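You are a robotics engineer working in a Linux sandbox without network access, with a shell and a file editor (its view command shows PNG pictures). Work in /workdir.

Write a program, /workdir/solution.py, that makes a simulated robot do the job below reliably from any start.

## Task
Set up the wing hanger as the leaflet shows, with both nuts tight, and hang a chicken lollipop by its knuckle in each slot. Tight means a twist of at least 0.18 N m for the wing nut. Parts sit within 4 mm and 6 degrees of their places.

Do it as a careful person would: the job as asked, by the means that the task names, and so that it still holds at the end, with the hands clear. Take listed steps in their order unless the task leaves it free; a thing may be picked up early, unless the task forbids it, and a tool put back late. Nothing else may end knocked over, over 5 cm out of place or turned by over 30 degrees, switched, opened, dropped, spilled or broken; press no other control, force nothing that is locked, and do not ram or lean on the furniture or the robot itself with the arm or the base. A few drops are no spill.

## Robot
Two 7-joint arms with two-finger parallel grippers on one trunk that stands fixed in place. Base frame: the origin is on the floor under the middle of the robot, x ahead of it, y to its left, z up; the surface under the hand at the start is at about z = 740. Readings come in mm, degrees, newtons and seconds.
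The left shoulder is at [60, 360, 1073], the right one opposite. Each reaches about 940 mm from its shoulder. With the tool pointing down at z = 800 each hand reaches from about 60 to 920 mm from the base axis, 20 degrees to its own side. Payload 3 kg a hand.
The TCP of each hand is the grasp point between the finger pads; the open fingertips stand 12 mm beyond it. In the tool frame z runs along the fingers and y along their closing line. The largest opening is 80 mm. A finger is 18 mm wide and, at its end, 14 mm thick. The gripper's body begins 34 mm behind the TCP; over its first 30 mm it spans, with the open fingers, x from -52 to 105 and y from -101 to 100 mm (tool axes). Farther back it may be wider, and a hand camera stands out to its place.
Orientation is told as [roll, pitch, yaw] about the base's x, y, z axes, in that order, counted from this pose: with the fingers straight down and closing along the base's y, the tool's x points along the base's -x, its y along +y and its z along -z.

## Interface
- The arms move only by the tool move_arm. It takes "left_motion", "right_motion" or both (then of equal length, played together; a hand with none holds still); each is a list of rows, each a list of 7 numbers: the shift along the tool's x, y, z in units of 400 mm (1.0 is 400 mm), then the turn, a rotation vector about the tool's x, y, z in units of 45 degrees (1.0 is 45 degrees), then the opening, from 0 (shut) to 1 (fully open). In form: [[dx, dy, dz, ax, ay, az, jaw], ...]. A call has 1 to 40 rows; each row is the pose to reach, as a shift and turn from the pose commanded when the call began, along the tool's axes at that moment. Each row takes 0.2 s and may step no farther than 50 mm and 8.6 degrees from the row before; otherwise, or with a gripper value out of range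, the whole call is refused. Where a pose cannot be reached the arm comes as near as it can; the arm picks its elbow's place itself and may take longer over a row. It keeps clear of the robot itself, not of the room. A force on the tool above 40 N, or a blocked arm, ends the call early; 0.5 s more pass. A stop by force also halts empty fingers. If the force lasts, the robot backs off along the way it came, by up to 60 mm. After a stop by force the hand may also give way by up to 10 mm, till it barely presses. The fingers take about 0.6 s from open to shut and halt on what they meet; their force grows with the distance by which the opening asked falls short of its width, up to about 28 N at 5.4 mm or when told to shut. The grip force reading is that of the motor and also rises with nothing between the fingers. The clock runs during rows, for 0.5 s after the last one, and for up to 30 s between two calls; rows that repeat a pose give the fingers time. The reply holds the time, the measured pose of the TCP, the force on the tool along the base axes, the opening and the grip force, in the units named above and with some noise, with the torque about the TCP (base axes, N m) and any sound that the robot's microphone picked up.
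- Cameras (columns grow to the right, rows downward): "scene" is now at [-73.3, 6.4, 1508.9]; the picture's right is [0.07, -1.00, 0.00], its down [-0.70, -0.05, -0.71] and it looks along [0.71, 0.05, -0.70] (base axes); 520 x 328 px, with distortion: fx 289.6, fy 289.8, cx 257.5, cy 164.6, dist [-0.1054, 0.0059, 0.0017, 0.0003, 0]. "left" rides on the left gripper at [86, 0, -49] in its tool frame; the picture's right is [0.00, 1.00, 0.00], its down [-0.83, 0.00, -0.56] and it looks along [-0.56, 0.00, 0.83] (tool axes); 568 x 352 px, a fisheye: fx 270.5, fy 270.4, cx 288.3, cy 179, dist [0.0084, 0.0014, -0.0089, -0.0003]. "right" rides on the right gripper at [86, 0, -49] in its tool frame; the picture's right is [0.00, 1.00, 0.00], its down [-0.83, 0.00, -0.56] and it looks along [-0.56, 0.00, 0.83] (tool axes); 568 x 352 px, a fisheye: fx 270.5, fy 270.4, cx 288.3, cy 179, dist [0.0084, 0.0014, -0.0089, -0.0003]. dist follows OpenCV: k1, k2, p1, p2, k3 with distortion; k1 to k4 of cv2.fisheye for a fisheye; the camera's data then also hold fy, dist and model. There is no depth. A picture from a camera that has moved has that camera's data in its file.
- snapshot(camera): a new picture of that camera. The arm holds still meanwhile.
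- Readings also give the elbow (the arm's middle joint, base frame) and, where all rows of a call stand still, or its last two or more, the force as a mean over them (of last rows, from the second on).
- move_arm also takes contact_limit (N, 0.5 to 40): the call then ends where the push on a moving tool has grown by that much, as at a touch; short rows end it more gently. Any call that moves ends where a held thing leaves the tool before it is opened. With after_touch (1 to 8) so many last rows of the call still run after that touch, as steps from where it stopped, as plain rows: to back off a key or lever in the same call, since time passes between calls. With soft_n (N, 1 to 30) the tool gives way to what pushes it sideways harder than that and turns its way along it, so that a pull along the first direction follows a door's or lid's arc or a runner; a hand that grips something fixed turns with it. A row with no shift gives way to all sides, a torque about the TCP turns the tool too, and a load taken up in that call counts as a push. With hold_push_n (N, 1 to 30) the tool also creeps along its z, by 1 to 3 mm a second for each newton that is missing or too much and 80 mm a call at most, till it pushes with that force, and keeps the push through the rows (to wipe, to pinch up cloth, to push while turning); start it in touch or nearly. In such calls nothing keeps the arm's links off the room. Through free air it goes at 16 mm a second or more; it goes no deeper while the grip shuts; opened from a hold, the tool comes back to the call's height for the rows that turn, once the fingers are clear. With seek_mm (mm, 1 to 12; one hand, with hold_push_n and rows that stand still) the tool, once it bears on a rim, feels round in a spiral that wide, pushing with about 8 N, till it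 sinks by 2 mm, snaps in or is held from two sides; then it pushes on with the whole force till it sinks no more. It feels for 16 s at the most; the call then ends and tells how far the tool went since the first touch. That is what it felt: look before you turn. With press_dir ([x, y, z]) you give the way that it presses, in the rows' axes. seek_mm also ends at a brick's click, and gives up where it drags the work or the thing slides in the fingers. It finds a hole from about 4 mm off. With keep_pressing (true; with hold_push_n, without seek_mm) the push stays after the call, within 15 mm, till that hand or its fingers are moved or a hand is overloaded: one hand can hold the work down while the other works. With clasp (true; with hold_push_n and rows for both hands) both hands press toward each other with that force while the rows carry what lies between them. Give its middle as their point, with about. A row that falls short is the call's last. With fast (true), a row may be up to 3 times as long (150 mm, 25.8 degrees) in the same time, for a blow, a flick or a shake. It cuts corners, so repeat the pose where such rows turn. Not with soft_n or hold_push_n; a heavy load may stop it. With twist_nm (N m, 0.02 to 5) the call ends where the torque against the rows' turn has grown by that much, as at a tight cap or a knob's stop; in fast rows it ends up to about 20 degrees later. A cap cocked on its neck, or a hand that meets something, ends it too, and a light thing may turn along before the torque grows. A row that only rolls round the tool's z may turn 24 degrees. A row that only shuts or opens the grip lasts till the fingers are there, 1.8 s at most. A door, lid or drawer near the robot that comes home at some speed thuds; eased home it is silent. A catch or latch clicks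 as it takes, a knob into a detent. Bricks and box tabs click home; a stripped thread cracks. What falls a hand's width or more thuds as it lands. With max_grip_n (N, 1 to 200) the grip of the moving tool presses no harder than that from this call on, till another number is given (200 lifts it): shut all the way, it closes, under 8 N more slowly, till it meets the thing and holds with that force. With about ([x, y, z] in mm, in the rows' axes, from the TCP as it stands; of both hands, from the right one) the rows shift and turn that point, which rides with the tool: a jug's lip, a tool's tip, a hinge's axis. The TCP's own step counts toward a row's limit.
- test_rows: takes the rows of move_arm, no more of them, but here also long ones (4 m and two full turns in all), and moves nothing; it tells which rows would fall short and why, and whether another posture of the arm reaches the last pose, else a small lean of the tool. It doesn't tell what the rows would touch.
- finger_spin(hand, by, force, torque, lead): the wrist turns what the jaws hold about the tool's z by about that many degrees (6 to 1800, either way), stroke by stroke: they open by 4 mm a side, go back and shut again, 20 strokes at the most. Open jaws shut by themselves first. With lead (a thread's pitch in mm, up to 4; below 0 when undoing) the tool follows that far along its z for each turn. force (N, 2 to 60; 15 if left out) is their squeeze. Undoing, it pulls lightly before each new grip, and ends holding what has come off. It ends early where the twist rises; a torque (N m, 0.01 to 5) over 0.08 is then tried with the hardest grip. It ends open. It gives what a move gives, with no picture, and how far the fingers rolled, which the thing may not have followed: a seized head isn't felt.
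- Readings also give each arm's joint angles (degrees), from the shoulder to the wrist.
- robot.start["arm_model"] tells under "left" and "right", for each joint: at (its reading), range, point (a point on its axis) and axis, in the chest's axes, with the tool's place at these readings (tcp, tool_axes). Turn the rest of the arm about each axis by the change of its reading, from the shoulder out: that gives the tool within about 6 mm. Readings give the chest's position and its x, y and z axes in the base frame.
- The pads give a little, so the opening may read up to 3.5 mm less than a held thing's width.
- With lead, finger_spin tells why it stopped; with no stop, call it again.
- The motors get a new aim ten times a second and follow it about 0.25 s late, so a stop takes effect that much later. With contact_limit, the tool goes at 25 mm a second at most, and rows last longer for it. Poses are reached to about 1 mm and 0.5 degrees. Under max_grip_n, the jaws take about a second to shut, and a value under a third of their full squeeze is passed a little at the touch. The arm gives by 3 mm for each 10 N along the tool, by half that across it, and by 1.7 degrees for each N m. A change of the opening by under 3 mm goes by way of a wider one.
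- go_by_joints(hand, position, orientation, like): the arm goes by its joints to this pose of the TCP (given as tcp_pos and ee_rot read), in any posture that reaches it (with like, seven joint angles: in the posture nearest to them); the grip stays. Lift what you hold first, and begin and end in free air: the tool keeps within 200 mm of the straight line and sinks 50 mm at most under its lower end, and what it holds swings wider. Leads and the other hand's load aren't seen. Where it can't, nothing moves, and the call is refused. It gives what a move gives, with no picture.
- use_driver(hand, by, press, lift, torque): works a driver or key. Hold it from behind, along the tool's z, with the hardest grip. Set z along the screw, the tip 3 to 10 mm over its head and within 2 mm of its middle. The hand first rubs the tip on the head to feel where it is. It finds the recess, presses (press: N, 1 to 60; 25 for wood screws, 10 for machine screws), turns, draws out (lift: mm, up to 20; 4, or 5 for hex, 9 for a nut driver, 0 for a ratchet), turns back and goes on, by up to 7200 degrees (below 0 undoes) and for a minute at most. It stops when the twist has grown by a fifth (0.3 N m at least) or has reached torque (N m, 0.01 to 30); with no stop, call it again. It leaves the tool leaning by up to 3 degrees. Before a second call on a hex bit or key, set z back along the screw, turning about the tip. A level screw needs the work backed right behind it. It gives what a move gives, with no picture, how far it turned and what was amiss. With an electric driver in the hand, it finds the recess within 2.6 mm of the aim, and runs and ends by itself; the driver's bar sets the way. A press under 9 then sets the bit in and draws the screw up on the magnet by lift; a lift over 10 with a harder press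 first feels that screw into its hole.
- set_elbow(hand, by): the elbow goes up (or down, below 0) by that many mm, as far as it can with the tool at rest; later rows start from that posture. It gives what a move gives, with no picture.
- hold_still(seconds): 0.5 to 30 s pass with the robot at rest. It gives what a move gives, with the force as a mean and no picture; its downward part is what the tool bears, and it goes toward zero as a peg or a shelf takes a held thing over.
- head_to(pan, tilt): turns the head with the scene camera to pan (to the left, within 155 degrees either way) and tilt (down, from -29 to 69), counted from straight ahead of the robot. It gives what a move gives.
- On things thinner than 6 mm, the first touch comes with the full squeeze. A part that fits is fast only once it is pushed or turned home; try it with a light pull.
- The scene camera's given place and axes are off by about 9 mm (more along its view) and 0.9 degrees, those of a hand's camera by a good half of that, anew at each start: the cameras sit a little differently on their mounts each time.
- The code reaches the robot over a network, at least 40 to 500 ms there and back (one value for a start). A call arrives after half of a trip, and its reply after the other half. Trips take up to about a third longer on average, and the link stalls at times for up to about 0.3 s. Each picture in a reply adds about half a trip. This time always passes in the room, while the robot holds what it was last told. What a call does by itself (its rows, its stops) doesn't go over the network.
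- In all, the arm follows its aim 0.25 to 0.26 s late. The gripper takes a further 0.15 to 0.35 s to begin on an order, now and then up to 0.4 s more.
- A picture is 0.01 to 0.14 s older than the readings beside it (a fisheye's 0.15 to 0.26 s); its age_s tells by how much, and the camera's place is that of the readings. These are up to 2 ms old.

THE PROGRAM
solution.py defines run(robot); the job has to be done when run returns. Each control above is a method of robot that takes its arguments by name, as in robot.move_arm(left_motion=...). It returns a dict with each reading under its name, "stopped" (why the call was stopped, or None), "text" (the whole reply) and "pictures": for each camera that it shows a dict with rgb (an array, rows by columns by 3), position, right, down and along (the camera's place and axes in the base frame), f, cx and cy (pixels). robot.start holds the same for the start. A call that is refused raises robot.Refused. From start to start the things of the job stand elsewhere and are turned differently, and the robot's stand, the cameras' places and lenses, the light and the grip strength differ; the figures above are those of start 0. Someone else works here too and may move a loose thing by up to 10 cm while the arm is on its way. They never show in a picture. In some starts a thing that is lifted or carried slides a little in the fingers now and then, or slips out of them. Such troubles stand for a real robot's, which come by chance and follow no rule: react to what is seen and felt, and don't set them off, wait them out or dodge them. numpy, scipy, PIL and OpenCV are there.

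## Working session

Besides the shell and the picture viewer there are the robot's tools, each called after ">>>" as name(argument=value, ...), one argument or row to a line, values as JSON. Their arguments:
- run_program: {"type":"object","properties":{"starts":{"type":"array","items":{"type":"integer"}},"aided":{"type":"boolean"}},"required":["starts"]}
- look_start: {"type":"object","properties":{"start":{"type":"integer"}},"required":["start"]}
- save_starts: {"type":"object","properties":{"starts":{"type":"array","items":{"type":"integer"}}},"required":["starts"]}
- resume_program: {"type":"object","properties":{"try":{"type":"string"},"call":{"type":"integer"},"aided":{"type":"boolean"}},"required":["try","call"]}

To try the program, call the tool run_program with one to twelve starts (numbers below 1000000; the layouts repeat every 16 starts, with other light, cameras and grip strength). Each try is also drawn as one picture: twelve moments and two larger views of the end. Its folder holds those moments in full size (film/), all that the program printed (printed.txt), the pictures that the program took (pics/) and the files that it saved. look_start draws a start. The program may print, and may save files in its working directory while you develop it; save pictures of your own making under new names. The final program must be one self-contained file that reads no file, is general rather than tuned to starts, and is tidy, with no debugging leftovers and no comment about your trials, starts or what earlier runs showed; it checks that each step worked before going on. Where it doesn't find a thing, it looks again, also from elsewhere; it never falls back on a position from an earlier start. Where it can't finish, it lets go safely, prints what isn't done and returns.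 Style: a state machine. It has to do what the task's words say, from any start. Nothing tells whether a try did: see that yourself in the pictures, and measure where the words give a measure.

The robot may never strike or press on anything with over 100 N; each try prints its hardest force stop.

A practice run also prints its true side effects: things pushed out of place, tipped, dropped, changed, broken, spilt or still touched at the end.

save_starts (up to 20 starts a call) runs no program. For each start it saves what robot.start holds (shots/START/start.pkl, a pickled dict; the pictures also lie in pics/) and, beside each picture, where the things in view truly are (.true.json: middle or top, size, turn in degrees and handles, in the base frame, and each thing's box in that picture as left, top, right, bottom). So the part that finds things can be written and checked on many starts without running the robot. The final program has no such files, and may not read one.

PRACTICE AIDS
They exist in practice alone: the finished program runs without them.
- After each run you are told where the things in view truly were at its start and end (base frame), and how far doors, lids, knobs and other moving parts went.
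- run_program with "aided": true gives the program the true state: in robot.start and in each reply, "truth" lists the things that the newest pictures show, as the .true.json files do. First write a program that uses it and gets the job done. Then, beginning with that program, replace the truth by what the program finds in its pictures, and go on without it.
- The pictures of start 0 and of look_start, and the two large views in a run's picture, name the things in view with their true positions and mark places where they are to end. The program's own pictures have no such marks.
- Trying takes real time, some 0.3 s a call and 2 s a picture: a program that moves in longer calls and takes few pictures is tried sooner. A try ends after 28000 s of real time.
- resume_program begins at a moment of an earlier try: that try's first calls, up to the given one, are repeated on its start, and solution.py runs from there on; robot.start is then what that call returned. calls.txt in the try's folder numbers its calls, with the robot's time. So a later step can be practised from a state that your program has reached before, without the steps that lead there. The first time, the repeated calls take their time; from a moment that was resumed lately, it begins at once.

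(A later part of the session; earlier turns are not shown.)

```bash
cd /workdir && cat src/p5.py
```

```text
from p4 import *


# ---------------------------------------------------------------------------------------------------- the table

HIGHEST_CARRY = 245.0
SPOTS = [(x, y) for x in (-170, -135) for y in range(-60, 341, 40)]


@dataclass(eq=False)
class Place:
    """Where a thing is to end, in the pan's frame."""
    name: str
    kind: Kind
    pose: np.ndarray
    filled: bool = False
    setbacks: int = 0


def places_in_order():
    sides = (("right", -POST_Y), ("left", POST_Y))
    return ([Place(f"the {side} post", POST, rigid((0, y, 4))) for side, y in sides]
            + [Place("the rail", RAIL, rigid((0, 0, 104), 90))]
            + [Place(f"the {side} wing nut", NUT, rigid((0, y, 108))) for side, y in sides]
            + [Place(f"the lollipop in {row} slot {number}", LOLLIPOP, rigid((x, y, 40)))
               for row, x in (("far", 27), ("near", -27)) for number, y in enumerate(SLOT_YS, 1)])


class Room:
    """What is known of the table top. origin is where the pan first stood, on the board."""

    def __init__(self):
        self.origin = self.pan = None
        self.places = places_in_order()
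        self.fixtures = []
        self.loose = []
        self.decoys = []

    @property
    def board(self):
        return self.origin[2, 3]

    def point(self, x, y):
        return mapped(self.origin, (x, y, 0))

    def seat(self, place):
        return self.pan @ place.pose

    def things(self, kind):
        return [thing for thing in self.loose if thing.kind is kind]

    def balls(self, but=()):
        """The room that is taken, without that of the given loose things."""
        mounted = [Thing(place.kind, self.seat(place)) for place in self.places if place.filled]
        return np.vstack([balls_at(self.pan, PAN_BALLS), *self.fixtures]
                         + [thing.balls for thing in mounted + self.loose if thing not in but])

    def find(self, kind, views, centre, span, trusted):
        """Notes the things that the views show; unless they are trusted, a better earlier sighting stays."""
        taken = np.vstack([self.balls(but=self.things(kind)), *self.decoys])
        found = detect(kind, views, level(at(centre), self.board)[:3], span, taken)
        for thing in found:
            same = [other for other in self.things(kind) if overlap(thing, other)]
            if trusted or all(thing.score > other.score for other in same):
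                self.loose = [other for other in self.loose if other not in same] + [thing]
        return found

    def landmarks(self, kind):
        """The shape, in the pan's frame, of what a thing of this kind has to line up with."""
        mounted = [Placed(place.kind.shape, place.pose) for place in self.places
                   if place.filled and place.kind is (RAIL if kind is LOLLIPOP else POST)]
        return mounted if kind is LOLLIPOP else PAN_SHAPE + mounted


def clearance(balls, pose, jaw, load=None, tips=True):
    """The least distance between the balls and the hand at a pose with its load."""
    half = jaw / 2
    boxes = np.array([(-9, 9, half + 14, 0, 12), (-9, 9, half + 23, -8, 0), (-9, 9, half + 33, -17, -8),
                      (-12, 12, half + 52, -34, -17), (-45, 45, 101, -48, -34), (-52, 88, 101, -60, -48),
                      (-52, 105, 101, -250, -60)][0 if tips else 2:])
    low, high = boxes[:, [0, 2, 3]] * [1, -1, 1], boxes[:, [1, 2, 4]]
    local = mapped(inverse(tool_frame(pose)), balls[:, :3])
    gaps = norm(local[:, None] - np.clip(local[:, None], low, high), axis=2) - balls[:, 3:]
    return min(gaps.min(), spacing(np.c_[local, balls[:, 3]], load.balls)) if load else gaps.min()


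def spacing(one, other):
    """The least distance between two sets of balls."""
    return (cdist(one[:, :3], other[:, :3]) - one[:, 3:] - other[:, 3]).min()


# ---------------------------------------------------------------------------------------------------- planning

PITCHES = (0, -12, -24)
SIDEWAYS = 77.0


@dataclass(eq=False)
class Plan:
    """How a hand takes a thing and where it puts it: into its place or, as the given result, on a free spot."""
    cost: float
    hand: Hand
    thing: Thing
    grip: Grip
    pick: np.ndarray
    put: np.ndarray
    result: Thing = None

    @property
    def load(self):
        return self.thing.seen_from(tool_frame(self.pick))


def holds(hand, kind, pose, pitch, turns=None):
    """The poses in which the hand holds a standing thing with its fingers leaning by the pitch."""
    return [tool_pose(pose @ rigid(kind.grip.height * Z, turn, pitch) @ DOWN, hand.easy_yaw(pose[:3, 3]))
            for turn in (range(0, 360, kind.period or 15) if turns is None else turns)]


class Planner:
    """Chooses the thing, the hand and the grasp for a place."""

    def __init__(self, room, hands):
        self.room, self.hands = room, hands
        self.failed_picks = []

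    def plan(self, place, favourite, busy_hand):
        """The easiest way to fill the place, else the easiest move that makes that possible, else None."""
        things = self.room.things(place.kind)
        plans = [plan for thing in things if thing.upright for plan in self.installs(thing, place)]
        if not plans:
            plans = [plan for thing in things
                     for plan in (self.relays(thing, place) if thing.upright else self.rightings(thing))]
        return min(plans, default=None, key=lambda plan: plan.cost - 10 * plan.thing.score
                   - 30 * (plan.thing is favourite) - 2 * (plan.hand is busy_hand))

    def effort(self, hand, pose, grip, balls, tips=True):
        """How awkward a pose is; infinite if it is out of reach or too tight."""
        if not (hand.reaches(pose) and hand.reaches(level(pose, self.room.board + HIGHEST_CARRY - 15))):
            return np.inf
        free = clearance(balls, pose, grip.opening, tips=tips)
        failed = sum(norm((pose - pick) * [1, 1, 1, 1.5, 2, 2]) < 20 for pick in self.failed_picks)
        return (np.inf if free < 1 else 0.5 * max(0, 18 - free) + 0.04 * max(0, 50 - hand.slack(pose))
                + 0.02 * abs(pose[3]) + 0.1 * max(0, -pose[4]) + 15 * failed)

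    def easiest(self, hand, poses, grip, balls, tips=True):
        return min(((self.effort(hand, pose, grip, balls, tips), pose) for pose in poses), key=lambda pair: pair[0])

    def picks(self, thing, pitches, balls):
        for hand, pitch in product(self.hands, pitches):
            cost, pick = self.easiest(hand, holds(hand, thing.kind, thing.pose, pitch), thing.kind.grip, balls)
            if cost < np.inf:
                yield cost, hand, pitch, pick

    def installs(self, thing, place, but=()):
        kind, seat, balls = thing.kind, self.room.seat(place), self.room.balls(but=(thing, *but))
        for cost, hand, pitch, pick in self.picks(thing, PITCHES if kind in (POST, LOLLIPOP) else [0], balls):
            easy = hand.easy_yaw(seat[:3, 3])
            turns = {LOLLIPOP: (0, -15, 15), NUT: [np.clip(0, easy - 25, easy + 55) - yaw_of(seat)]}.get(kind)
            puts = [put for put in holds(hand, kind, seat, pitch, turns)
                    if self.effort(hand, moved(put, staging(self.room, place)), kind.grip, balls, False) < np.inf]
            if puts:
                extra, put = self.easiest(hand, puts, kind.grip, balls, False)
                if extra < np.inf:
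                    yield Plan(cost + extra + 0.01 * apart(pick, put), hand, thing, kind.grip, pick, put)

    def on_spots(self, thing, pose):
        """The thing in the given pose about each spot where it has room."""
        balls = self.room.balls(but=[thing])
        results = [Thing(thing.kind, self.room.origin @ rigid((x, y, 0)) @ pose, thing.score) for x, y in SPOTS]
        return [result for result in results if spacing(balls, result.balls) > 22]

    def set_downs(self, cost, hand, thing, grip, pick, results):
        balls = self.room.balls(but=[thing])
        for result in results:
            put = tool_pose(result.pose @ inverse(thing.pose) @ tool_frame(pick), hand.easy_yaw(result.middle))
            extra = self.effort(hand, put, grip, balls)
            if extra < np.inf:
                yield Plan(cost + extra + 0.01 * apart(pick, put), hand, thing, grip, pick, put, result)

    def standing(self, thing):
        """The thing standing on each spot where it has room, turned in several ways."""
        turns = (90, 270) if thing.kind is RAIL else range(0, 360, 90)
        return [result for turn in turns for result in self.on_spots(thing, rigid(yaw=turn))]

    def relays(self, thing, place):
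        """Moves of a standing thing to a spot from where it can be put into its place."""
        picks = list(self.picks(thing, [0] if thing.kind is RAIL else PITCHES, self.room.balls(but=[thing])))
        for result in self.standing(thing) if picks else []:
            onward = next(self.installs(result, place, but=[thing]), None)
            for cost, hand, _, pick in picks if onward else []:
                yield from self.set_downs(cost + onward.cost, hand, thing, thing.kind.grip, pick, [result])

    def rightings(self, thing):
        if thing.kind.side_grip:
            yield from self.stand_ups(thing)
            yield from self.lays(thing)

    def stand_ups(self, thing):
        """The hand takes a lying thing by its top end and turns sideways, which sets the thing upright.

        Its camera then comes near the table, so this is not done beyond the middle of the steel dish.
        """
        grip, balls = thing.kind.side_grip, self.room.balls(but=[thing])
        point = mapped(thing.pose, grip.height * Z)
        lean, release, height = (96, 58, 20) if thing.kind is NUT else (SIDEWAYS, SIDEWAYS, grip.height)
        for hand in self.hands if mapped(inverse(self.room.origin), point)[1] > -250 else []:
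            yaw = hand.easy_yaw(point) + wrap(bearing(-thing.pose[:3, 2]) - hand.easy_yaw(point))
            pick = at(point, yaw, lean - tilt_of(thing.pose))
            cost = self.effort(hand, pick, grip, balls)
            for result in self.on_spots(thing, rigid()) if cost < np.inf else []:
                put = at(result.pose[:3, 3] + height * Z, 90 * hand.sign, release)
                extra = self.effort(hand, put, grip, balls)
                if extra < np.inf:
                    yield Plan(cost + extra + 0.01 * apart(pick, put), hand, thing, grip, pick, put, result)

    def lays(self, thing):
        """The hand takes a lying thing from above and lays it on a spot, with its top end toward the robot."""
        kind, direction = thing.kind, bearing(thing.pose[:3, 2])
        grip, offsets, rolls = (MEAT_GRIP, range(-45, 46, 15), (0, -20, 20)) if kind is LOLLIPOP else (kind.side_grip, [0], [0])
        point = mapped(thing.pose, grip.height * Z) + (4 * Z if kind is LOLLIPOP else 0)
        top_end = mapped(thing.pose, kind.side_grip.height * Z)
        laid = rigid(yaw=180 - direction) @ rigid(-np.r_[top_end[:2], thing.bottom]) @ thing.pose
        results, balls, picks = self.on_spots(thing, laid), self.room.balls(but=[thing]), []
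        for hand, pitch, turn, offset, roll in product(self.hands, (*PITCHES, -36), (0, 180), offsets, rolls):
            easy = hand.easy_yaw(point)
            pick = at(point, easy + wrap(direction + turn + offset - easy), pitch, roll)
            picks.append((self.effort(hand, pick, grip, balls) + 0.2 * abs(offset) + 0.5 * abs(roll) + 14, hand, pick))
        for cost, hand, pick in sorted(picks, key=lambda choice: choice[0])[:12]:
            if cost < np.inf:
                yield from self.set_downs(cost, hand, thing, grip, pick, results)


def staging(room, place):
    """The shift from a place to where a thing is held for a last look before it goes in."""
    if place.kind is LOLLIPOP:
        return 47 * np.sign(place.pose[0, 3]) * room.pan[:3, 0] + 14 * Z
    return (FITS[place.kind].depth + 20) * Z


@dataclass
class Fit:
    """How a part goes down into its place."""
    depth: float             # of the place under where the part first meets its mate
    left: float              # of that depth once the part is pushed home
    slack: float             # by how much the hand may stay higher than that
    force: float


FITS = {POST: Fit(28, 0, 7, 6), RAIL: Fit(17, 0, 4, 7), NUT: Fit(13, 6, 3, 3)}
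```

```bash
cd /workdir && cat src/p6.py; cat dev/rec.py; ls runs
```

```text
from p5 import *


# ---------------------------------------------------------------------------------------------------- the job

TABLE_MIDDLE = np.array([650.0, 0.0, 740 + BOARD_THICKNESS])
CALIBRATION_POSES = np.array([(-40, 30, 240, 0, 0, 0), (-40, -20, 165, 20, 0, 22), (-10, 80, 160, 75, 10, 0),
                              (-20, 60, 150, 0, 20, 0), (-100, 40, 150, 0, -22, 0), (-40, 120, 165, -20, 0, -22),
                              (0, 120, 165, -85, -5, 0)], float)
FIRST_LOOKS = {POST: [(-40, 215)], NUT: [(-170, 310)], RAIL: [(-170, 60)],
               LOLLIPOP: [(-150, -230), (-150, -440), (70, -440), (70, -230)]}
ZONES = list(product((-170, 50), range(-440, 441, 220)))
HOVER = 58.0
TIGHT_ENOUGH, TIGHTEN_TO = 0.22, 0.30
SETBACKS_PER_PLACE, SETBACKS_IN_ALL = 9, 40


class State(Enum):
    CALIBRATE = auto()
    SURVEY = auto()
    CHOOSE = auto()
    SEARCH = auto()
    EXAMINE = auto()
    PICK = auto()
    SET_DOWN = auto()
    INSTALL = auto()
    TIGHTEN = auto()
    CHECK = auto()
    RECOVER = auto()
    INSPECT = auto()
    FINISH = auto()
    DONE = auto()


class Job:
    """The state machine. Each state is the method of its name, which gives the next state or raises a Setback."""

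    def __init__(self, robot):
        self.robot = robot
        self.hands = [Hand(robot, "right"), Hand(robot, "left")]
        self.hand = self.hands[0]
        self.room = Room()
        self.planner = Planner(self.room, self.hands)
        self.place = self.room.places[0]
        self.plan = None
        self.examined = None        # the loose thing that has just been measured from close by
        self.lost_at = None         # where a thing has just gone missing
        self.hold_in_pan = None     # the hand's frame, in the pan's, that puts the load into its place
        self.first_grasp = None     # how the load looked in the hand before it was lifted
        self.twist = 0.0            # that the nut at hand has been given
        self.failed_in = None
        self.setbacks = 0

    def run(self):
        state = State.CALIBRATE
        while state is not State.DONE:
            try:
                state = getattr(self, state.name.lower())()
            except (Setback, self.robot.Refused, np.linalg.LinAlgError) as trouble:
                print(f"{self.place.name}: {trouble}")
                self.failed_in = state
                self.setbacks += 1
                self.place.setbacks += 1
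                state = State.RECOVER if self.setbacks < SETBACKS_IN_ALL else State.FINISH

    # ------------------------------------------------------------------------------------------------ states

    def calibrate(self):
        """Finds the pan and the leaflet, and how each hand's camera sits on its mount."""
        for hand in self.hands:
            hand.move(hand.rest_pose, jaw=OPEN)
        self.robot.head_to(pan=(0, 20, -20)[self.setbacks % 3], tilt=48)
        self.hand.move(rest=2)
        scene = View(self.robot.snapshot(camera="scene")["pictures"]["scene"])
        pan = seen_pan = find_pan(scene, TABLE_MIDDLE, 330)
        for hand in self.hands:
            self.hand = hand
            pan = self.calibrate_camera(hand, pan)
            hand.move(level(hand.aim, hand.rest_pose[2] - 60), hand.rest_pose)
        leaflet = find_leaflet(scene, seen_pan, pan)
        self.room.origin = self.room.pan = pan
        self.room.fixtures = [] if leaflet is None else [balls_at(leaflet, LEAFLET_BALLS)]
        return State.SURVEY

    def survey(self):
        """Looks beside and before the pan for the parts and the lollipops."""
        for kind, zones in FIRST_LOOKS.items():
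            for zone in zones:
                self.scan(kind, self.room.point(*zone))
            if kind is POST:
                feet = [post.pose[:3, 3] for post in self.room.things(POST) if post.upright]
                self.room.fixtures += [balls_along(a, b, 24) for a, b in product(feet, feet) if apart(a, b) < 100]
        return State.CHOOSE

    def choose(self):
        """Takes the next place in the leaflet's order and plans how to fill it."""
        empty = [place for place in self.room.places if not place.filled]
        if not empty:
            return State.INSPECT
        hopeful = [place for place in empty if place.kind is empty[0].kind and place.setbacks < SETBACKS_PER_PLACE]
        if not hopeful:
            return State.FINISH
        self.place = hopeful[0]
        self.plan = self.planner.plan(self.place, self.examined, self.hand)
        if self.plan is None:
            return State.SEARCH
        return State.PICK if self.plan.thing is self.examined else State.EXAMINE

    def search(self):
        """Looks over the whole table for a thing that can be reached, each time from a little elsewhere."""
        kind, offset = self.place.kind, 45 * heading(130 * self.place.setbacks)
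        for zone in sorted(ZONES, key=lambda zone: cdist([zone], FIRST_LOOKS[kind]).min()):
            if self.scan(kind, self.room.point(*zone) + offset) and self.planner.plan(self.place, None, None):
                return State.CHOOSE
        self.room.decoys = []
        self.place.setbacks += 3
        raise Setback(f"no {kind.name} is to be found within reach")

    def examine(self):
        """Measures the chosen thing and its neighbours from close by; for the rail, which hides it, the hanger too."""
        thing, room, hand = self.plan.thing, self.room, self.use(self.plan.hand)
        if thing.kind is RAIL:
            self.follow_hanger(self.look_twice(hand, room.pan[:3, 3], room.board + 190))
        middle = thing.balls[:, :3].mean(0)
        top = (thing.balls[:, 2] + thing.balls[:, 3]).max()
        views = self.look_twice(hand, middle, max(top + 65, room.board + 112))
        room.loose.remove(thing)
        found = room.find(thing.kind, views, middle, 95 if thing.kind is LOLLIPOP else 40, trusted=True)
        self.examined = min(found, default=None, key=lambda other: apart(other.middle, thing.middle))
        if self.examined is None or apart(self.examined.middle, thing.middle) > 30:
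            room.decoys.append([*thing.middle, 12])
            self.lost_at = thing.middle
            raise Setback(f"the {thing.kind.name} is not where it was seen")
        return State.CHOOSE

    def pick(self):
        plan, hand, thing = self.plan, self.use(self.plan.hand), self.plan.thing
        self.examined, self.lost_at = None, thing.middle
        self.travel(hand, up(plan.pick, HOVER), plan.grip.opening)
        self.room.loose.remove(thing)
        if likeness(thing.kind.shape, [hand.look()], thing.pose, grid(2, 1), 1).max() < 0.12:
            raise Setback(f"the {thing.kind.name} has been moved")

        self.planner.failed_picks.append(plan.pick)
        hand.settle(up(plan.pick, HOVER), plan.load)
        if hand.touch((9 - HOVER) * Z, 4, pace=5) and hand.pose[2] > max(plan.pick[2] + 9, thing.bottom + 16):
            raise Setback(f"something is in the way of the fingers at the {thing.kind.name}")
        if thing.upright:
            hand.settle(plan.pick, plan.load)
        elif hand.touch((plan.pick[2] - 1 - hand.pose[2]) * Z, 2.5, pace=2):
            hand.move(up(hand.aim, 0.7))
        hand.grip(0)
        if not hand.holds(plan.grip):
            raise Setback(f"the fingers missed the {thing.kind.name}")

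        hand.load, self.lost_at = plan.load, None
        self.first_grasp = None if plan.result else self.grasp_seen(hand, hand.look())
        hand.move(up(hand.aim, 25), up(hand.aim, HOVER), pace=15)
        self.planner.failed_picks.pop()
        self.hold_in_pan = inverse(self.room.pan) @ tool_frame(plan.put)
        return State.SET_DOWN if plan.result else State.INSTALL

    def set_down(self):
        """Puts the load on its spot, to be taken from there in another way."""
        plan, hand = self.plan, self.hand
        self.travel(hand, up(plan.put, 22))
        hand.touch(-34 * Z, 2.5, pace=2.5)
        hand.move(up(hand.aim, 0.6))
        self.let_go(hand, plan.grip.opening)
        self.room.loose.append(plan.result)
        return State.CHOOSE

    def install(self):
        """Takes a last look at the hanger and at the load, and puts the load into its place."""
        hand, place, room = self.hand, self.place, self.room
        self.travel(hand, moved(tool_pose(room.pan @ self.hold_in_pan, self.plan.put[3]), staging(room, place)))
        if not hand.holds(self.plan.grip):
            raise Setback(f"the {place.kind.name} slipped out")
        view = hand.look()
        if place.kind is not RAIL:
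            self.follow_hanger([view])
        slide = self.grasp_seen(hand, view) @ inverse(self.first_grasp)
        if np.abs(hand.load.carried_by(slide).balls - hand.load.balls).max() < 1.2:
            slide = np.eye(4)
        put = tool_pose(room.pan @ self.hold_in_pan @ inverse(slide), self.plan.put[3])
        self.twist = 0.0
        if place.kind is LOLLIPOP:
            self.hang(hand, put)
            self.let_go(hand, 27)
            return State.CHECK
        self.push_home(hand, put, FITS[place.kind])
        if place.kind is NUT:
            hand.load = None
            return State.TIGHTEN
        self.let_go(hand, place.kind.grip.opening)
        return State.CHECK

    def tighten(self):
        """Runs the nut in the hand down its thread by half turns, then tightens it to a measured twist."""
        hand, last_yaw = self.hand, self.plan.put[3] - HALF_TURN / 2
        lowest = self.room.seat(self.place)[2, 3] + NUT.grip.height + 2.5
        unloaded = 0.0
        for _ in range(22):
            if not hand.holds(NUT.grip):
                raise Setback("the fingers missed the nut's wings")
            sink = np.clip(hand.aim[2] - lowest, 0, 0.5)
            if not hand.roll(min(HALF_TURN, hand.aim[3] - last_yaw), sink, twist_nm=0.1):
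                break
            hand.grip(44)
            if not hand.roll(-HALF_TURN, rest=2):
                raise Setback("the hand could not turn back")
            unloaded = hand.reading("ft_torque")[2]
            hand.grip(0)
        else:
            raise Setback("the nut does not get tight")
        twists = [0.0]
        while self.twist < TIGHTEN_TO and len(twists) < 26 and hand.gap < 7:
            hand.roll(2, rest=2)
            twists.append(hand.reading("ft_torque")[2] - unloaded)
            self.twist = max(self.twist, np.mean(twists[-2:]))
        self.let_go(hand, 44)
        return State.CHECK

    def check(self):
        """Looks whether the thing sits in its place; a nut that is not tight yet is taken hold of again."""
        hand, place, seat = self.hand, self.place, self.room.seat(self.place)
        thing = seated(place.kind, self.look_twice(hand, seat[:3, 3], self.room.board + 190), seat)
        if thing is None:
            self.lost_at = seat[:3, 3]
            raise Setback("it does not sit in its place")
        if place.kind is NUT and (self.twist < TIGHT_ENOUGH or thing.pose[2, 3] > seat[2, 3] + 3):
            if place.setbacks >= SETBACKS_PER_PLACE:
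                return State.FINISH
            place.setbacks += 1
            grasp = at(mapped(thing.pose, (NUT.grip.height + 1) * Z),
                       self.plan.put[3] + wrap(yaw_of(thing.pose) - self.plan.put[3] - 10, 180) + 10)
            self.travel(hand, up(grasp, 30), 44)
            hand.settle(grasp, self.plan.load)
            hand.grip(0)
            return State.TIGHTEN
        place.filled = True
        self.room.decoys = []
        return State.CHOOSE

    def recover(self):
        """Gets the hand clear after a setback, and finds out how things stand."""
        hand, room, self.examined = self.hand, self.room, None
        if room.origin is None:
            hand.try_move(level(hand.aim, hand.rest_pose[2] - 60))
            return State.CALIBRATE if self.setbacks < 4 else State.FINISH
        hand.move(rest=2)
        if hand.load and hand.holds(self.plan.grip):
            hand.move(level(hand.aim, max(hand.aim[2], room.board + 170)), pace=20)
            if self.plan.result is None and self.failed_in is State.INSTALL and self.place.setbacks % 3:
                return State.INSTALL
            self.plan = self.way_to_set_down()
            return State.SET_DOWN if self.plan else State.FINISH
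        if hand.load or self.failed_in is State.TIGHTEN:
            self.lost_at = hand.pose[:3]
        at_place = self.failed_in in (State.INSTALL, State.TIGHTEN) and apart(hand.pose, room.seat(self.place)[:3, 3]) < 12
        self.let_go(hand, max(hand.jaw, self.plan.grip.opening if self.plan else 0))
        if at_place:
            self.lost_at = None
            return State.CHECK
        if self.failed_in is State.SURVEY:
            return State.SURVEY if self.setbacks < 4 else State.CHOOSE
        lost_at, self.lost_at = self.lost_at, None
        if lost_at is not None:
            self.scan(self.place.kind, lost_at)
        return State.CHOOSE

    def inspect(self):
        """Looks the finished hanger over; whatever has left its place is to be done again."""
        room = self.room
        for side in (1, -1):
            centre = mapped(room.pan, (0, 60 * side, 0))
            views = self.look_twice(self.use(self.nearest_hand(centre)), centre, room.board + 200)
            for place in room.places:
                if place.kind in (NUT, LOLLIPOP) and place.pose[1, 3] * side > 0:
                    place.filled = seated(place.kind, views, room.seat(place)) is not None
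                    place.setbacks += 0 if place.filled else 3
        return State.FINISH if all(place.filled for place in room.places) else State.CHOOSE

    def finish(self):
        """Lets go, takes the hands away and tells what is not done."""
        hand = self.hand
        try:
            if hand.load:
                hand.try_move(level(hand.aim, self.room.board), pace=4, contact_limit=3)
            if hand.jaw < OPEN:
                self.let_go(hand, max(hand.jaw, hand.gap + 14))
            if self.room.origin is not None:
                self.travel(hand, hand.rest_pose, OPEN)
        except (Setback, self.robot.Refused) as trouble:
            print(f"could not take the hand away: {trouble}")
        undone = [place.name for place in self.room.places if not place.filled]
        print("Not done: " + ", ".join(undone) if undone else "The hanger is set up and every slot holds a lollipop.")
        return State.DONE

    # ------------------------------------------------------------------------------------------------ moving

    def use(self, hand):
        """Makes this the working hand, with the other one out of the way."""
        if hand is not self.hand:
            self.travel(self.hand, self.hand.rest_pose, OPEN, rest=0)
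            self.hand = hand
        return hand

    def nearest_hand(self, point):
        return min(self.hands, key=lambda hand: apart(hand.shoulder, point) - 20 * (hand is self.hand))

    def travel(self, hand, goal, jaw=None, rest=2):
        """Takes the hand up, across and down to the goal, no higher than it takes to clear everything."""
        board, balls = self.room.board, self.room.balls()
        below = (hand.load.balls[:, 2] + hand.load.balls[:, 3]).max() if hand.load else 0
        for height in np.r_[board + 100 + max(12, below):board + HIGHEST_CARRY:8, board + HIGHEST_CARRY]:
            start, end = (level(pose, max(pose[2], height)) for pose in (hand.aim, goal))
            if all(clearance(balls, pose, OPEN, hand.load) > 14 for pose in np.linspace(start, end, 25)):
                break
        stops = ([start] * 2 if start[2] > hand.aim[2] + 1 else []) + ([end] * 2 if end[2] > goal[2] + 1 else [])
        hand.move(*stops, goal, jaw=jaw, pace=30 if hand.load else 42, rest=rest)

    def let_go(self, hand, opening):
        hand.load = None
        hand.grip(opening)
        rise = np.clip(self.room.board + 190 - hand.aim[2], 0, HOVER)
        hand.move(hand.aim, up(hand.aim, rise / 3), up(hand.aim, rise), pace=20)

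    def push_home(self, hand, put, how):
        """Lowers the load into its place; if it bears on the rim, the hand feels for the hole."""
        def home():
            return hand.pose[2] < put[2] + how.left + how.slack

        above = up(put, how.depth + 5)
        hand.settle(above, hand.load)
        hand.touch((how.left - how.depth - 12) * Z, how.force, pace=4)
        if not home():
            hand.seek(how.force + 4)
        if not home():
            hand.try_move(level(hand.aim, above[2]), pace=10)
            raise Setback("it does not go into its place")

    def hang(self, hand, put):
        """Slides the lollipop's bone into the slot and lowers the knuckle onto the rail."""
        outward, along = unit(staging(self.room, self.place) * [1, 1, 0]), self.room.pan[:3, 1]
        for aside in (0.0, 1.8, -1.8):
            entry = moved(put, 29 * outward + aside * along + 8 * Z)
            hand.settle(entry, hand.load)
            hand.touch(-29 * outward, 3, pace=5)
            if (hand.pose - put)[:3] @ outward < 4:
                hand.touch(-14 * Z, 2.5, pace=3)
                return
            hand.move(entry, pace=10)
        hand.move(moved(entry, 20 * outward), pace=10)
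        raise Setback("the bone does not go into the slot")

    def way_to_set_down(self):
        """A plan for putting the load on a free spot, or None."""
        plan = self.plan
        if plan.result:
            return plan if self.place.setbacks < SETBACKS_PER_PLACE else None
        plans = self.planner.set_downs(0, plan.hand, plan.thing, plan.grip, plan.pick, self.planner.standing(plan.thing))
        return min(plans, default=None, key=lambda other: other.cost)

    # ------------------------------------------------------------------------------------------------ looking

    def calibrate_camera(self, hand, pan):
        """Fits the pan and the camera's mount to pictures from several sides; gives the pan's pose."""
        views = []
        for pose in CALIBRATION_POSES * [1, hand.sign, 1, hand.sign, 1, hand.sign]:
            if pan is None:
                raise Setback("the drip pan is not to be found")
            hand.move(hand.drawn_in(moved(pose, pan[:3, 3])), rest=2)
            views.append(hand.look())
            if len(views) == 1:
                pan = find_pan(views[0], pan[:3, 3], 110)
        pan, change = fit(PAN_SHAPE, views, pan, [20, 20, 10, 0, 0, 5, 10, 10, 10, 1, 1, 1], (16, 12, 8, 5, 3, 2, 2, 1.5))
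        if min(likeness(PAN_SHAPE, [view], pan)[0] for view in views) < 0.45:
            raise Setback("the pictures of the drip pan do not agree")
        hand.mount = change[6:]
        return pan

    def look_twice(self, hand, point, height, pitch=0.0):
        """Two pictures of a point, from its left and its right."""
        poses = [at((point[0] - 18, point[1] + y, height), 0, pitch) for y in (42, -42)]
        shift = max((hand.drawn_in(pose) - pose for pose in poses), key=norm)
        views, balls = [], self.room.balls()
        for pose in sorted(poses + shift, key=lambda pose: apart(pose, hand.aim)):
            while clearance(balls, pose, OPEN) < 15:
                pose = moved(pose, (-4, 0, 6))
            self.travel(hand, pose, OPEN)
            views.append(hand.look())
        return views

    def scan(self, kind, centre):
        """Notes the things of a kind that are around a point."""
        room = self.room
        near_edge = mapped(inverse(room.origin), centre)[0] < -100
        views = self.look_twice(self.use(self.nearest_hand(centre)), centre, room.board + 190, 10 * near_edge)
        return room.find(kind, views, centre, 170, trusted=False)

    def follow_hanger(self, views):
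        """Corrects the place of the pan by pictures from close by."""
        room, shape = self.room, self.room.landmarks(self.place.kind)
        pan, _ = fit(shape, views, room.pan, [3, 3, 1, 0, 0, 1])
        if likeness(shape, views, pan)[0] > 0.25:
            room.pan = pan
            return
        turned = [room.pan @ rigid(yaw=yaw) for yaw in range(-32, 33, 4)]
        pan, _ = fit(shape, views, sweep([shape], views, turned, grid(120, 4), 3)[0][1], [5, 5, 1, 0, 0, 3], (8, 5, 3, 2, 2))
        if likeness(shape, views, pan)[0] > 0.35:
            room.pan = pan
        raise Setback("the hanger is not where it was")

    def grasp_seen(self, hand, view):
        """The motion, in the tool's frame, from where the load should be in the hand to where the view shows it."""
        _, change = fit(hand.load.kind.shape, [view], view.tool @ hand.load.pose, [3, 0, 3, 0, 4, 0],
                        (10, 7, 5, 3, 2, 2), pivot=view.tool)
        return nudge(change)


def seated(kind, views, seat):
    """The thing as the views show it at its seat, or None if it is not there."""
    poses = [seat @ rigid(z * Z, yaw) for z in (0, 3, 6) for yaw in range(0, 180, 12)] if kind is NUT else [seat]
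    shape = [KNUCKLE] if kind is LOLLIPOP else kind.shape
    pose, _ = fit(shape, views, sweep([shape], views, poses, grid(2, 1), 1)[0][1], [2, 2, 2, 0, 0, 5])
    miss = pose[:3, 3] - seat[:3, 3]
    there = likeness(shape, views, pose)[0] > 0.15 and norm(miss[:2]) < 4 and abs(miss[2]) < (9 if kind is NUT else 4)
    return Thing(kind, pose) if there else None


def run(robot):
    Job(robot).run()
"""Dev-only: records pictures with truth, logs calls."""
import pickle, numpy as np
np.set_printoptions(precision=1,suppress=True,linewidth=200)
class Rec:
    def __init__(s,robot,save=True):
        s._r=robot; s.start=robot.start; s.Refused=robot.Refused; s.f=open('shots.pkl','wb') if save else None; s.tag=''; s.job=None; s.n=0; s.calls=0; s.truth=robot.start.get('truth') or []; s.last=robot.start
    def __getattr__(s,name):
        f=getattr(s._r,name)
        def g(**k):
            r=f(**k); s.calls+=1
            if name=='test_rows': return r
            if 'time' in r: s.last=r
            if name=='snapshot':
                cam=k['camera']; d=dict(r['pictures'][cam]); T=r.get('truth') or []
                if isinstance(T,dict): T=T.get('things',T)
                s.truth=T; d.update(tag=s.tag,cam=cam,truth=T,call=s.calls,time=s.last['time'])
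                if cam!='scene':
                    H=[h for h in s.job.hands if h.side==cam][0]; d.update(pose=H.pose,gap=H.gap,mount=H.mount.copy())
                if s.f: pickle.dump(d,s.f); s.f.flush()
                s.n+=1
            elif name=='move_arm':
                h='left' if 'left_motion' in k else 'right'
                known=('stops so far','time','left_','right_','chest','head pan','left joints','right joints')
                ex=[l for l in r['text'].split('\n') if l and not l.startswith(known)]
                ex=[e.replace('the force on the tool changed by as much as was asked','TOUCH').replace('the commanded pose','cmd')[:200 if 'stopped in' not in e else 60] for e in ex]
                if ex: print(f"   [{s.calls}] {r['time']:.0f}s",h[0],r[h+'_tcp_pos'],r[h+'_ee_rot'],'F',r[h+'_ft_force'],'T',r[h+'_ft_torque'],'gap',r[h+'_finger_gap'],'>>',ex)
            return r
        return g
def shots(path):
    o=[]
    with open(path+'/shots.pkl','rb') as f:
        while True:
            try: o.append(pickle.load(f))
            except Exception: return o
002_start1
003_start0
004_start0
005_start0
006_start0
007_start0
008_start0
009_start0
009_start13
009_start4
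010_start0
010_start13
010_start4
011_start1
011_start3
011_start6
011_start7
012_start1
012_start3
012_start6
013_start0
013_start11
013_start14
013_start4
013_start7
013_start8
013_start9
014_start11
014_start4
015_start16
015_start18
015_start19
015_start21
015_start25
015_start26
015_start30
015_start31
016_start16
016_start18
016_start19
016_start21
016_start25
016_start26
016_start30
016_start31
017_start16
017_start18
017_start8
018_start16
018_start18
018_start31
018_start8
```

```bash
cd /workdir && cat dev/d3.py; wc runs/018*/log.txt; cut -c1-230 runs/018_start16/log.txt | head -150
```

```text
import sys,glob,time,pickle,os; sys.path[:0]=['/workdir/dev']
from sol import *
src=open('/workdir/dev/d2.py').read().split('\n',2)[2]; exec(src)
def tagged(S,key): return [d for d in S if d['tag'].startswith(key)]
  241  3101 16714 runs/018_start16/log.txt
  132  1464  7823 runs/018_start18/log.txt
  167  2338 12628 runs/018_start31/log.txt
  181  2480 13383 runs/018_start8/log.txt
  721  9383 50548 total
0s [0] CALIBRATE  
  pan [730.5 59.9 750.2] 0.03 ['[-3.0 -0.6 -8.8 -0.1 0.1 -0.1]', '[-3.4 0.6 5.6 0.5 -0.2 -0.3]'] leaflet 1
64s [35] SURVEY  
   post [(23, 214, 0.26), (-45, 214, 0.24)]
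   nut [(-187, 222, 0.52), (-115, 397, 0.35, 'L90')]
   rail [(-150, 39, 0.75)]
   lollipop [(-94, -240, 1.19), (-146, -181, 1.14), (-127, -312, 1.2), (-102, -371, 1.14), (3, -409, 1.12), (44, -287, 1.2), (-26, -309, 1.18), (-26, -240, 1.1)]
154s [64] EXAMINE the right post 
   score 0.26 err [0.4 -0.1 1.0] dyaw -0.1
166s [69] PICK  left  [685.4 274.9 838.5 -0.1 -12.0 -0.0] > [730.6 -65.1 842.2 0.0 -12.0 -0.0] cost 6
   in hand: seen [0.3 0.0 -0.6] ry -1.7 like 0.36 gap 13.8 true [-0.1 -0.2 0.3] tilt 0
193s [83] INSTALL  
   hanger like 0.71 moved [-0.9 0.0 0.1] now [729.5 60.0 750.3] 0.38 [(' pan', [730.0, 60.0], -90.0)]
   in hand: seen [-0.1 0.0 -0.6] ry -1.1 like 0.35 gap 13.8 true [0.5 0.1 0.3] tilt 0
   [90] 205s l [730.6, -65.8, 842.9] [0.1, -12.1, 0.3] F [-0.7, -0.3, -1.0] T [0.04, 0.02, -0.05] gap 13.8 >> ['stopped in row 10 (left hand): TOUCH; cmd now lies on the ro']
209s [92] CHECK  
   seated post like 0.32 miss [0.5 -0.1 0.1] true [-0.4 0.0 -0.8] tilt 0
212s [96] EXAMINE the left post 
   score 0.26 err [0.1 -0.1 1.7] dyaw 0.2
218s [100] PICK  left  [755.1 274.9 839.2 0.2 0.0 0.0] > [728.7 185.0 842.3 0.4 0.0 0.0] cost 1
   in hand: seen [0.3 0.0 -0.4] ry -1.1 like 0.33 gap 13.7 true [0.3 0.0 1.7] tilt 0
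244s [114] INSTALL  
   hanger like 0.54 moved [1.2 -0.3 -0.6] now [730.8 59.7 749.7] 0.13 [(' pan', [730.0, 60.0], -90.0)]
   in hand: seen [-0.2 0.0 0.1] ry -0.7 like 0.32 gap 13.7 true [0.9 0.5 1.5] tilt 0
   [118] 252s l [731.0, 185.0, 842.9] [0.0, 0.1, 0.2] F [-0.4, 0.8, 0.0] T [0.02, 0.0, -0.04] gap 13.7 >> ['stopped in row 10 (left hand): TOUCH; cmd now lies on the ro']
256s [120] CHECK  
   seated post like 0.38 miss [-0.3 -0.2 1.5] true [-0.5 0.3 -0.2] tilt 0
259s [124] EXAMINE the rail 
   hanger like 0.49 moved [-0.2 -0.0 0.3] now [730.6 59.6 750.0] 0.17 [(' pan', [730.0, 60.0], -90.0)]
   score 0.71 err [0.1 -0.1 1.1] dyaw 0.1
268s [132] PICK  left  [580.2 99.9 770.6 -89.9 -0.0 -0.5] > [730.6 59.6 873.5 -89.8 0.0 0.0] cost 5
   in hand: seen [1.3 0.0 0.9] ry -0.2 like 0.63 gap 9.5 true [1.2 -0.4 0.9] tilt 0
294s [146] INSTALL  
   in hand: seen [1.3 0.0 0.1] ry -1.2 like 0.59 gap 9.5 true [1.1 0.6 1.1] tilt 0
   [153] 305s l [730.9, 58.2, 874.6] [0.1, 0.8, -90.1] F [-0.8, 0.3, -2.7] T [-0.22, 0.02, 0.0] gap 9.5 >> ['stopped in row 8 (left hand): TOUCH; cmd now lies on the row']
308s [155] CHECK  
   seated rail like 0.52 miss [0.6 -0.3 1.1] true [0.4 -0.6 0.0] tilt 0
314s [159] EXAMINE the right wing nut 
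the right wing nut: the nut is not where it was seen
320s [163] RECOVER  
329s [170] EXAMINE the right wing nut 
the right wing nut: the nut is not where it was seen
347s [174] RECOVER  
357s [181] EXAMINE the right wing nut 
   score 0.46 err [0.5 0.1 0.2] dyaw -0.6
373s [185] PICK  left relay [542.5 283.1 773.7 30.4 0.0 0.0] > [595.4 159.9 773.7 0.0 0.0 0.0] cost 6
394s [198] SET_DOWN  
   [200] 401s l [593.9, 161.0, 773.0] [0.0, 0.0, 0.1] F [0.1, -1.0, 0.0] T [-0.04, 0.01, 0.02] gap 3.6 >> ['stopped in row 11 (left hand): TOUCH; cmd now lies on the ro']
405s [203] EXAMINE the right wing nut 
   score 0.49 err [-0.6 -0.3 0.4] dyaw -0.0
414s [208] PICK  right  [593.4 160.7 773.9 -0.0 0.0 0.0] > [730.9 -65.4 881.5 43.7 0.0 0.0] cost 4
   in hand: seen [-1.2 0.0 0.5] ry 0.7 like 0.39 gap 3.5 true [-0.9 -0.4 0.3] tilt 0
431s [219] INSTALL  
the right wing nut: the hanger is not where it was
435s [221] RECOVER  
445s [223] SET_DOWN  
   [225] 452s r [594.0, 157.4, 773.6] [-0.1, -0.1, -0.2] F [0.2, -0.1, 0.0] T [-0.01, -0.05, 0.0] gap 3.5 >> ['stopped in row 12 (right hand): TOUCH; cmd now lies on the r']
457s [228] EXAMINE the right wing nut 
   score 0.50 err [-0.3 0.2 0.0] dyaw -0.4
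461s [232] PICK  right  [594.7 157.2 773.5 -0.4 0.0 0.0] > [730.9 -65.4 881.5 43.7 0.0 0.0] cost 4
   in hand: seen [-1.1 0.0 0.6] ry -5.5 like 0.41 gap 3.6 true [-0.6 -0.2 -0.5] tilt 1
478s [244] INSTALL  
the right wing nut: the hanger is not where it was
482s [246] RECOVER  
494s [248] INSTALL  
the right wing nut: the hanger is not where it was
495s [250] RECOVER  
504s [252] INSTALL  
the right wing nut: the hanger is not where it was
506s [254] RECOVER  
514s [256] SET_DOWN  
   [258] 522s r [595.8, 160.3, 772.9] [0.3, 0.0, 0.5] F [0.5, 0.7, 0.1] T [-0.01, -0.03, 0.0] gap 3.6 >> ['stopped in row 11 (right hand): TOUCH; cmd now lies on the r']
526s [261] EXAMINE the right wing nut 
   score 0.51 err [-0.4 -0.6 -0.1] dyaw 0.0
530s [265] PICK  right  [595.6 159.4 773.4 0.0 0.0 0.0] > [730.9 -65.4 881.5 43.7 0.0 0.0] cost 4
   in hand: seen [-1.5 0.0 0.5] ry -3.9 like 0.45 gap 3.5 true [-1.0 0.3 -0.2] tilt 0
549s [278] INSTALL  
   hanger like 0.25 moved [-1.8 -0.7 0.2] now [728.7 58.9 750.2] 0.52 [('rail', [731.0, 59.0], -90.0), (' pan', [730.0, 60.0], -90.0)]
   in hand: seen [-0.8 0.0 0.5] ry -5.0 like 0.44 gap 3.5 true [-0.7 -0.1 -0.4] tilt 0
   [285] 560s r [731.4, -66.7, 893.6] [0.0, 0.1, 43.9] F [-0.1, 0.7, 0.7] T [0.01, 0.01, 0.01] gap 3.5 >> ['stopped in row 3 (right hand): TOUCH; cmd now lies on the ro']
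   [286] 562s r [731.8, -66.8, 887.2] [0.5, 0.3, 44.5] F [-0.7, 0.8, 0.1] T [0.03, 0.02, -0.01] gap 3.5 >> ['the right tool went since the first touch: [0.1, -0.7, -5.3]', 'stopped in row 2 (right hand): it sank and bears again, o
562s [286] TIGHTEN  
   [335] 670s r [731.1, -66.5, 884.9] [0.7, 0.6, 28.0] F [-0.7, 1.3, -0.2] T [0.01, 0.04, 0.04] gap 2.8 >> ['stopped in row 6 (right hand): the torque grew by the amount']
   twist 0.31
699s [355] CHECK  
   seated nut like 0.27 miss [0.7 1.1 -0.5] true [1.2 1.0 -0.2] tilt 0
703s [359] SEARCH the left wing nut 
726s [368] EXAMINE the left wing nut 
   score 0.41 err [0.9 -0.5 0.2] tilt 96/96
742s [372] PICK  left stand [616.0 462.5 746.8 -90.5 -0.0 0.0] > [595.3 399.9 770.2 90.0 58.0 0.0] cost 4
   [378] 756s l [615.6, 463.0, 752.3] [-0.1, -0.3, -90.8] F [-1.5, 0.4, 0.6] T [0.03, -0.01, 0.0] gap 48.2 >> ['stopped in row 4 (left hand): TOUCH; cmd now lies on the row']
760s [381] SET_DOWN  
   [384] 771s l [594.7, 399.6, 769.1] [-0.3, 58.1, 90.1] F [-0.4, 0.0, 0.7] T [-0.03, 0.0, 0.0] gap 30.2 >> ['stopped in row 12 (left hand): TOUCH; cmd now lies on the ro']
776s [387] EXAMINE the left wing nut 
   score 0.45 err [-0.4 0.1 0.9] dyaw -0.7
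782s [391] PICK  left  [594.6 406.1 774.4 16.3 0.0 0.0] > [727.6 183.9 881.7 -4.8 0.0 0.0] cost 4
   in hand: seen [0.4 0.0 -0.2] ry -0.1 like 0.35 gap 3.3 true [-0.0 -0.0 1.3] tilt 1
802s [404] INSTALL  
   hanger like 0.26 moved [3.5 0.5 -0.3] now [732.2 59.4 749.8] 0.67 [('rail', [731.0, 59.0], -90.0), (' pan', [731.0, 60.0], -90.0)]
   in hand: seen [-0.3 0.0 0.3] ry -0.1 like 0.21 gap 3.3 true [0.7 -0.1 1.7] tilt 1
   [411] 813s l [730.9, 184.4, 894.0] [-0.4, -0.3, -4.7] F [-0.9, 0.6, -0.2] T [-0.02, 0.0, -0.03] gap 3.3 >> ['stopped in row 3 (left hand): TOUCH; cmd now lies on the row']
   [412] 815s l [731.6, 184.3, 888.5] [-0.5, 0.1, -4.7] F [-1.2, 0.2, 0.4] T [0.0, -0.03, 0.01] gap 3.3 >> ['the left tool went since the first touch: [-0.3, -0.1, -5.1]', 'stopped in row 2 (left hand): it sank and bears again, or
815s [412] TIGHTEN  
   [461] 921s l [731.3, 184.9, 884.1] [-0.4, 0.5, -13.1] F [-0.9, 0.8, -0.4] T [-0.01, 0.0, -0.01] gap 3.1 >> ['stopped in row 6 (left hand): the torque grew by the amount ']
   twist 0.32
944s [476] CHECK  
   seated nut like 0.23 miss [0.7 0.3 0.5] true [0.2 0.6 0.2] tilt 0
948s [480] EXAMINE the lollipop in far slot 1 
   score 1.13 err [0.9 -0.1 1.2]
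954s [484] PICK  left  [584.9 -121.1 830.2 0.1 0.0 0.0] > [758.4 128.7 868.8 0.7 0.0 0.0] cost 10
   in hand: seen [0.1 0.0 -0.1] ry 0.7 like 0.50 gap 15.4 true [0.8 0.2 1.2] tilt 0
973s [496] INSTALL  
   hanger like 0.51 moved [-0.8 -0.0 0.7] now [731.5 59.4 750.5] -0.68 [('rail', [731.0, 59.0], -90.0), (' pan', [731.0, 60.0], -90.0)]
   in hand: seen [0.9 0.0 -0.5] ry 0.3 like 0.37 gap 15.4 true [1.3 0.4 1.3] tilt 0
   [504] 988s l [759.0, 127.9, 870.3] [-0.2, 0.0, -0.5] F [-0.1, 0.1, -0.7] T [-0.01, -0.01, -0.01] gap 15.4 >> ['stopped in row 5 (left hand): TOUCH; cmd now lies on the row']
991s [506] CHECK  
   seated lollipop like 0.42 miss [-1.0 -0.5 0.7] true [-1.3 -0.1 -0.5] tilt 0
994s [510] EXAMINE the lollipop in far slot 2 
   score 1.18 err [0.0 -0.4 1.4]
1001s [514] PICK  left  [637.0 -180.4 834.4 -45.0 -12.0 0.0] > [758.7 82.1 869.5 14.3 -12.0 0.0] cost 14
   in hand: seen [1.0 0.0 -0.6] ry -0.4 like 0.50 gap 15.7 true [-0.1 -0.1 1.4] tilt 0
1025s [528] INSTALL  
   hanger like 0.41 moved [-1.0 -0.4 0.6] now [730.5 59.0 751.1] -1.05 [('rail', [732.0, 59.0], -90.0), (' pan', [731.0, 60.0], -90.0)]
   in hand: seen [-0.6 0.0 -0.0] ry 0.7 like 0.34 gap 15.7 true [-0.2 -0.1 1.5] tilt 0
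   [536] 1039s l [757.0, 80.7, 872.0] [0.1, -12.9, 13.6] F [0.1, -0.5, 0.6] T [0.03, -0.04, -0.04] gap 15.7 >> ['stopped in row 4 (left hand): TOUCH; cmd now lies on the row']
1042s [538] CHECK  
   seated lollipop like 0.35 miss [0.1 -0.5 0.4] true [0.1 -0.5 -1.1] tilt 0
1046s [542] EXAMINE the lollipop in far slot 3 
   score 1.22 err [0.6 -0.2 0.4]
1052s [546] PICK  left  [603.6 -252.2 833.4 -15.0 -12.0 -0.0] > [757.0 35.5 870.1 -1.1 -12.0 0.0] cost 15
   in hand: seen [1.2 0.0 -0.9] ry -0.9 like 0.54 gap 15.7 true [0.4 0.5 1.3] tilt 0
1072s [559] INSTALL  
   hanger like 0.32 moved [-0.8 -0.2 -0.2] now [729.6 58.8 750.9] -0.55 [('rail', [732.0, 59.0], -90.0), (' pan', [731.0, 60.0], -90.0)]
   in hand: seen [-2.4 0.0 -0.3] ry -3.9 like 0.33 gap 15.7 true [-0.1 0.2 0.2] tilt 1
   [566] 1086s l [757.8, 36.8, 878.0] [0.0, -8.8, -0.3] F [1.1, 0.0, -1.2] T [0.0, -0.05, 0.01] gap 15.7 >> ['stopped in row 6 (left hand): TOUCH; cmd now lies on the row']
   [567] 1088s l [757.7, 36.4, 871.9] [0.0, -8.8, -0.3] F [1.9, -0.4, 0.9] T [-0.01, -0.01, 0.0] gap 15.7 >> ['stopped in row 5 (left hand): TOUCH; cmd now lies on the row']
1090s [569] CHECK  
   seated lollipop like 0.34 miss [2.3 1.0 0.2] true [1.6 0.5 -0.9] tilt 0
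1094s [573] EXAMINE the lollipop in far slot 4 
   score 1.12 err [-0.1 -0.3 0.6]
1105s [578] PICK  right  [774.9 -227.3 833.6 0.0 -12.0 -0.0] > [756.0 -10.5 869.9 -0.6 -12.0 -0.0] cost 12
   in hand: seen [0.9 0.0 -1.2] ry 0.2 like 0.48 gap 16.1 true [0.3 0.7 0.6] tilt 1
1128s [592] INSTALL  
   hanger like 0.33 moved [-0.9 -0.4 -0.6] now [728.7 58.4 750.3] 0.87 [('rail', [732.0, 59.0], -90.0), (' pan', [731.0, 60.0], -90.0)]
   in hand: seen [1.9 0.0 -1.6] ry 0.8 like 0.31 gap 16.1 true [0.2 -0.1 -0.0] tilt 0
   [600] 1141s r [757.0, -10.2, 871.6] [0.0, -12.4, 0.9] F [-0.5, 0.0, 0.4] T [0.0, 0.01, 0.0] gap 16.1 >> ['stopped in row 4 (right hand): TOUCH; cmd now lies on the ro']
1144s [602] CHECK  
   seated lollipop like 0.38 miss [-0.4 -0.3 -0.6] true [0.2 0.2 -0.3] tilt 0
1148s [606] EXAMINE the lollipop in near slot 1 
   score 1.24 err [-0.4 -0.3 0.9]
```

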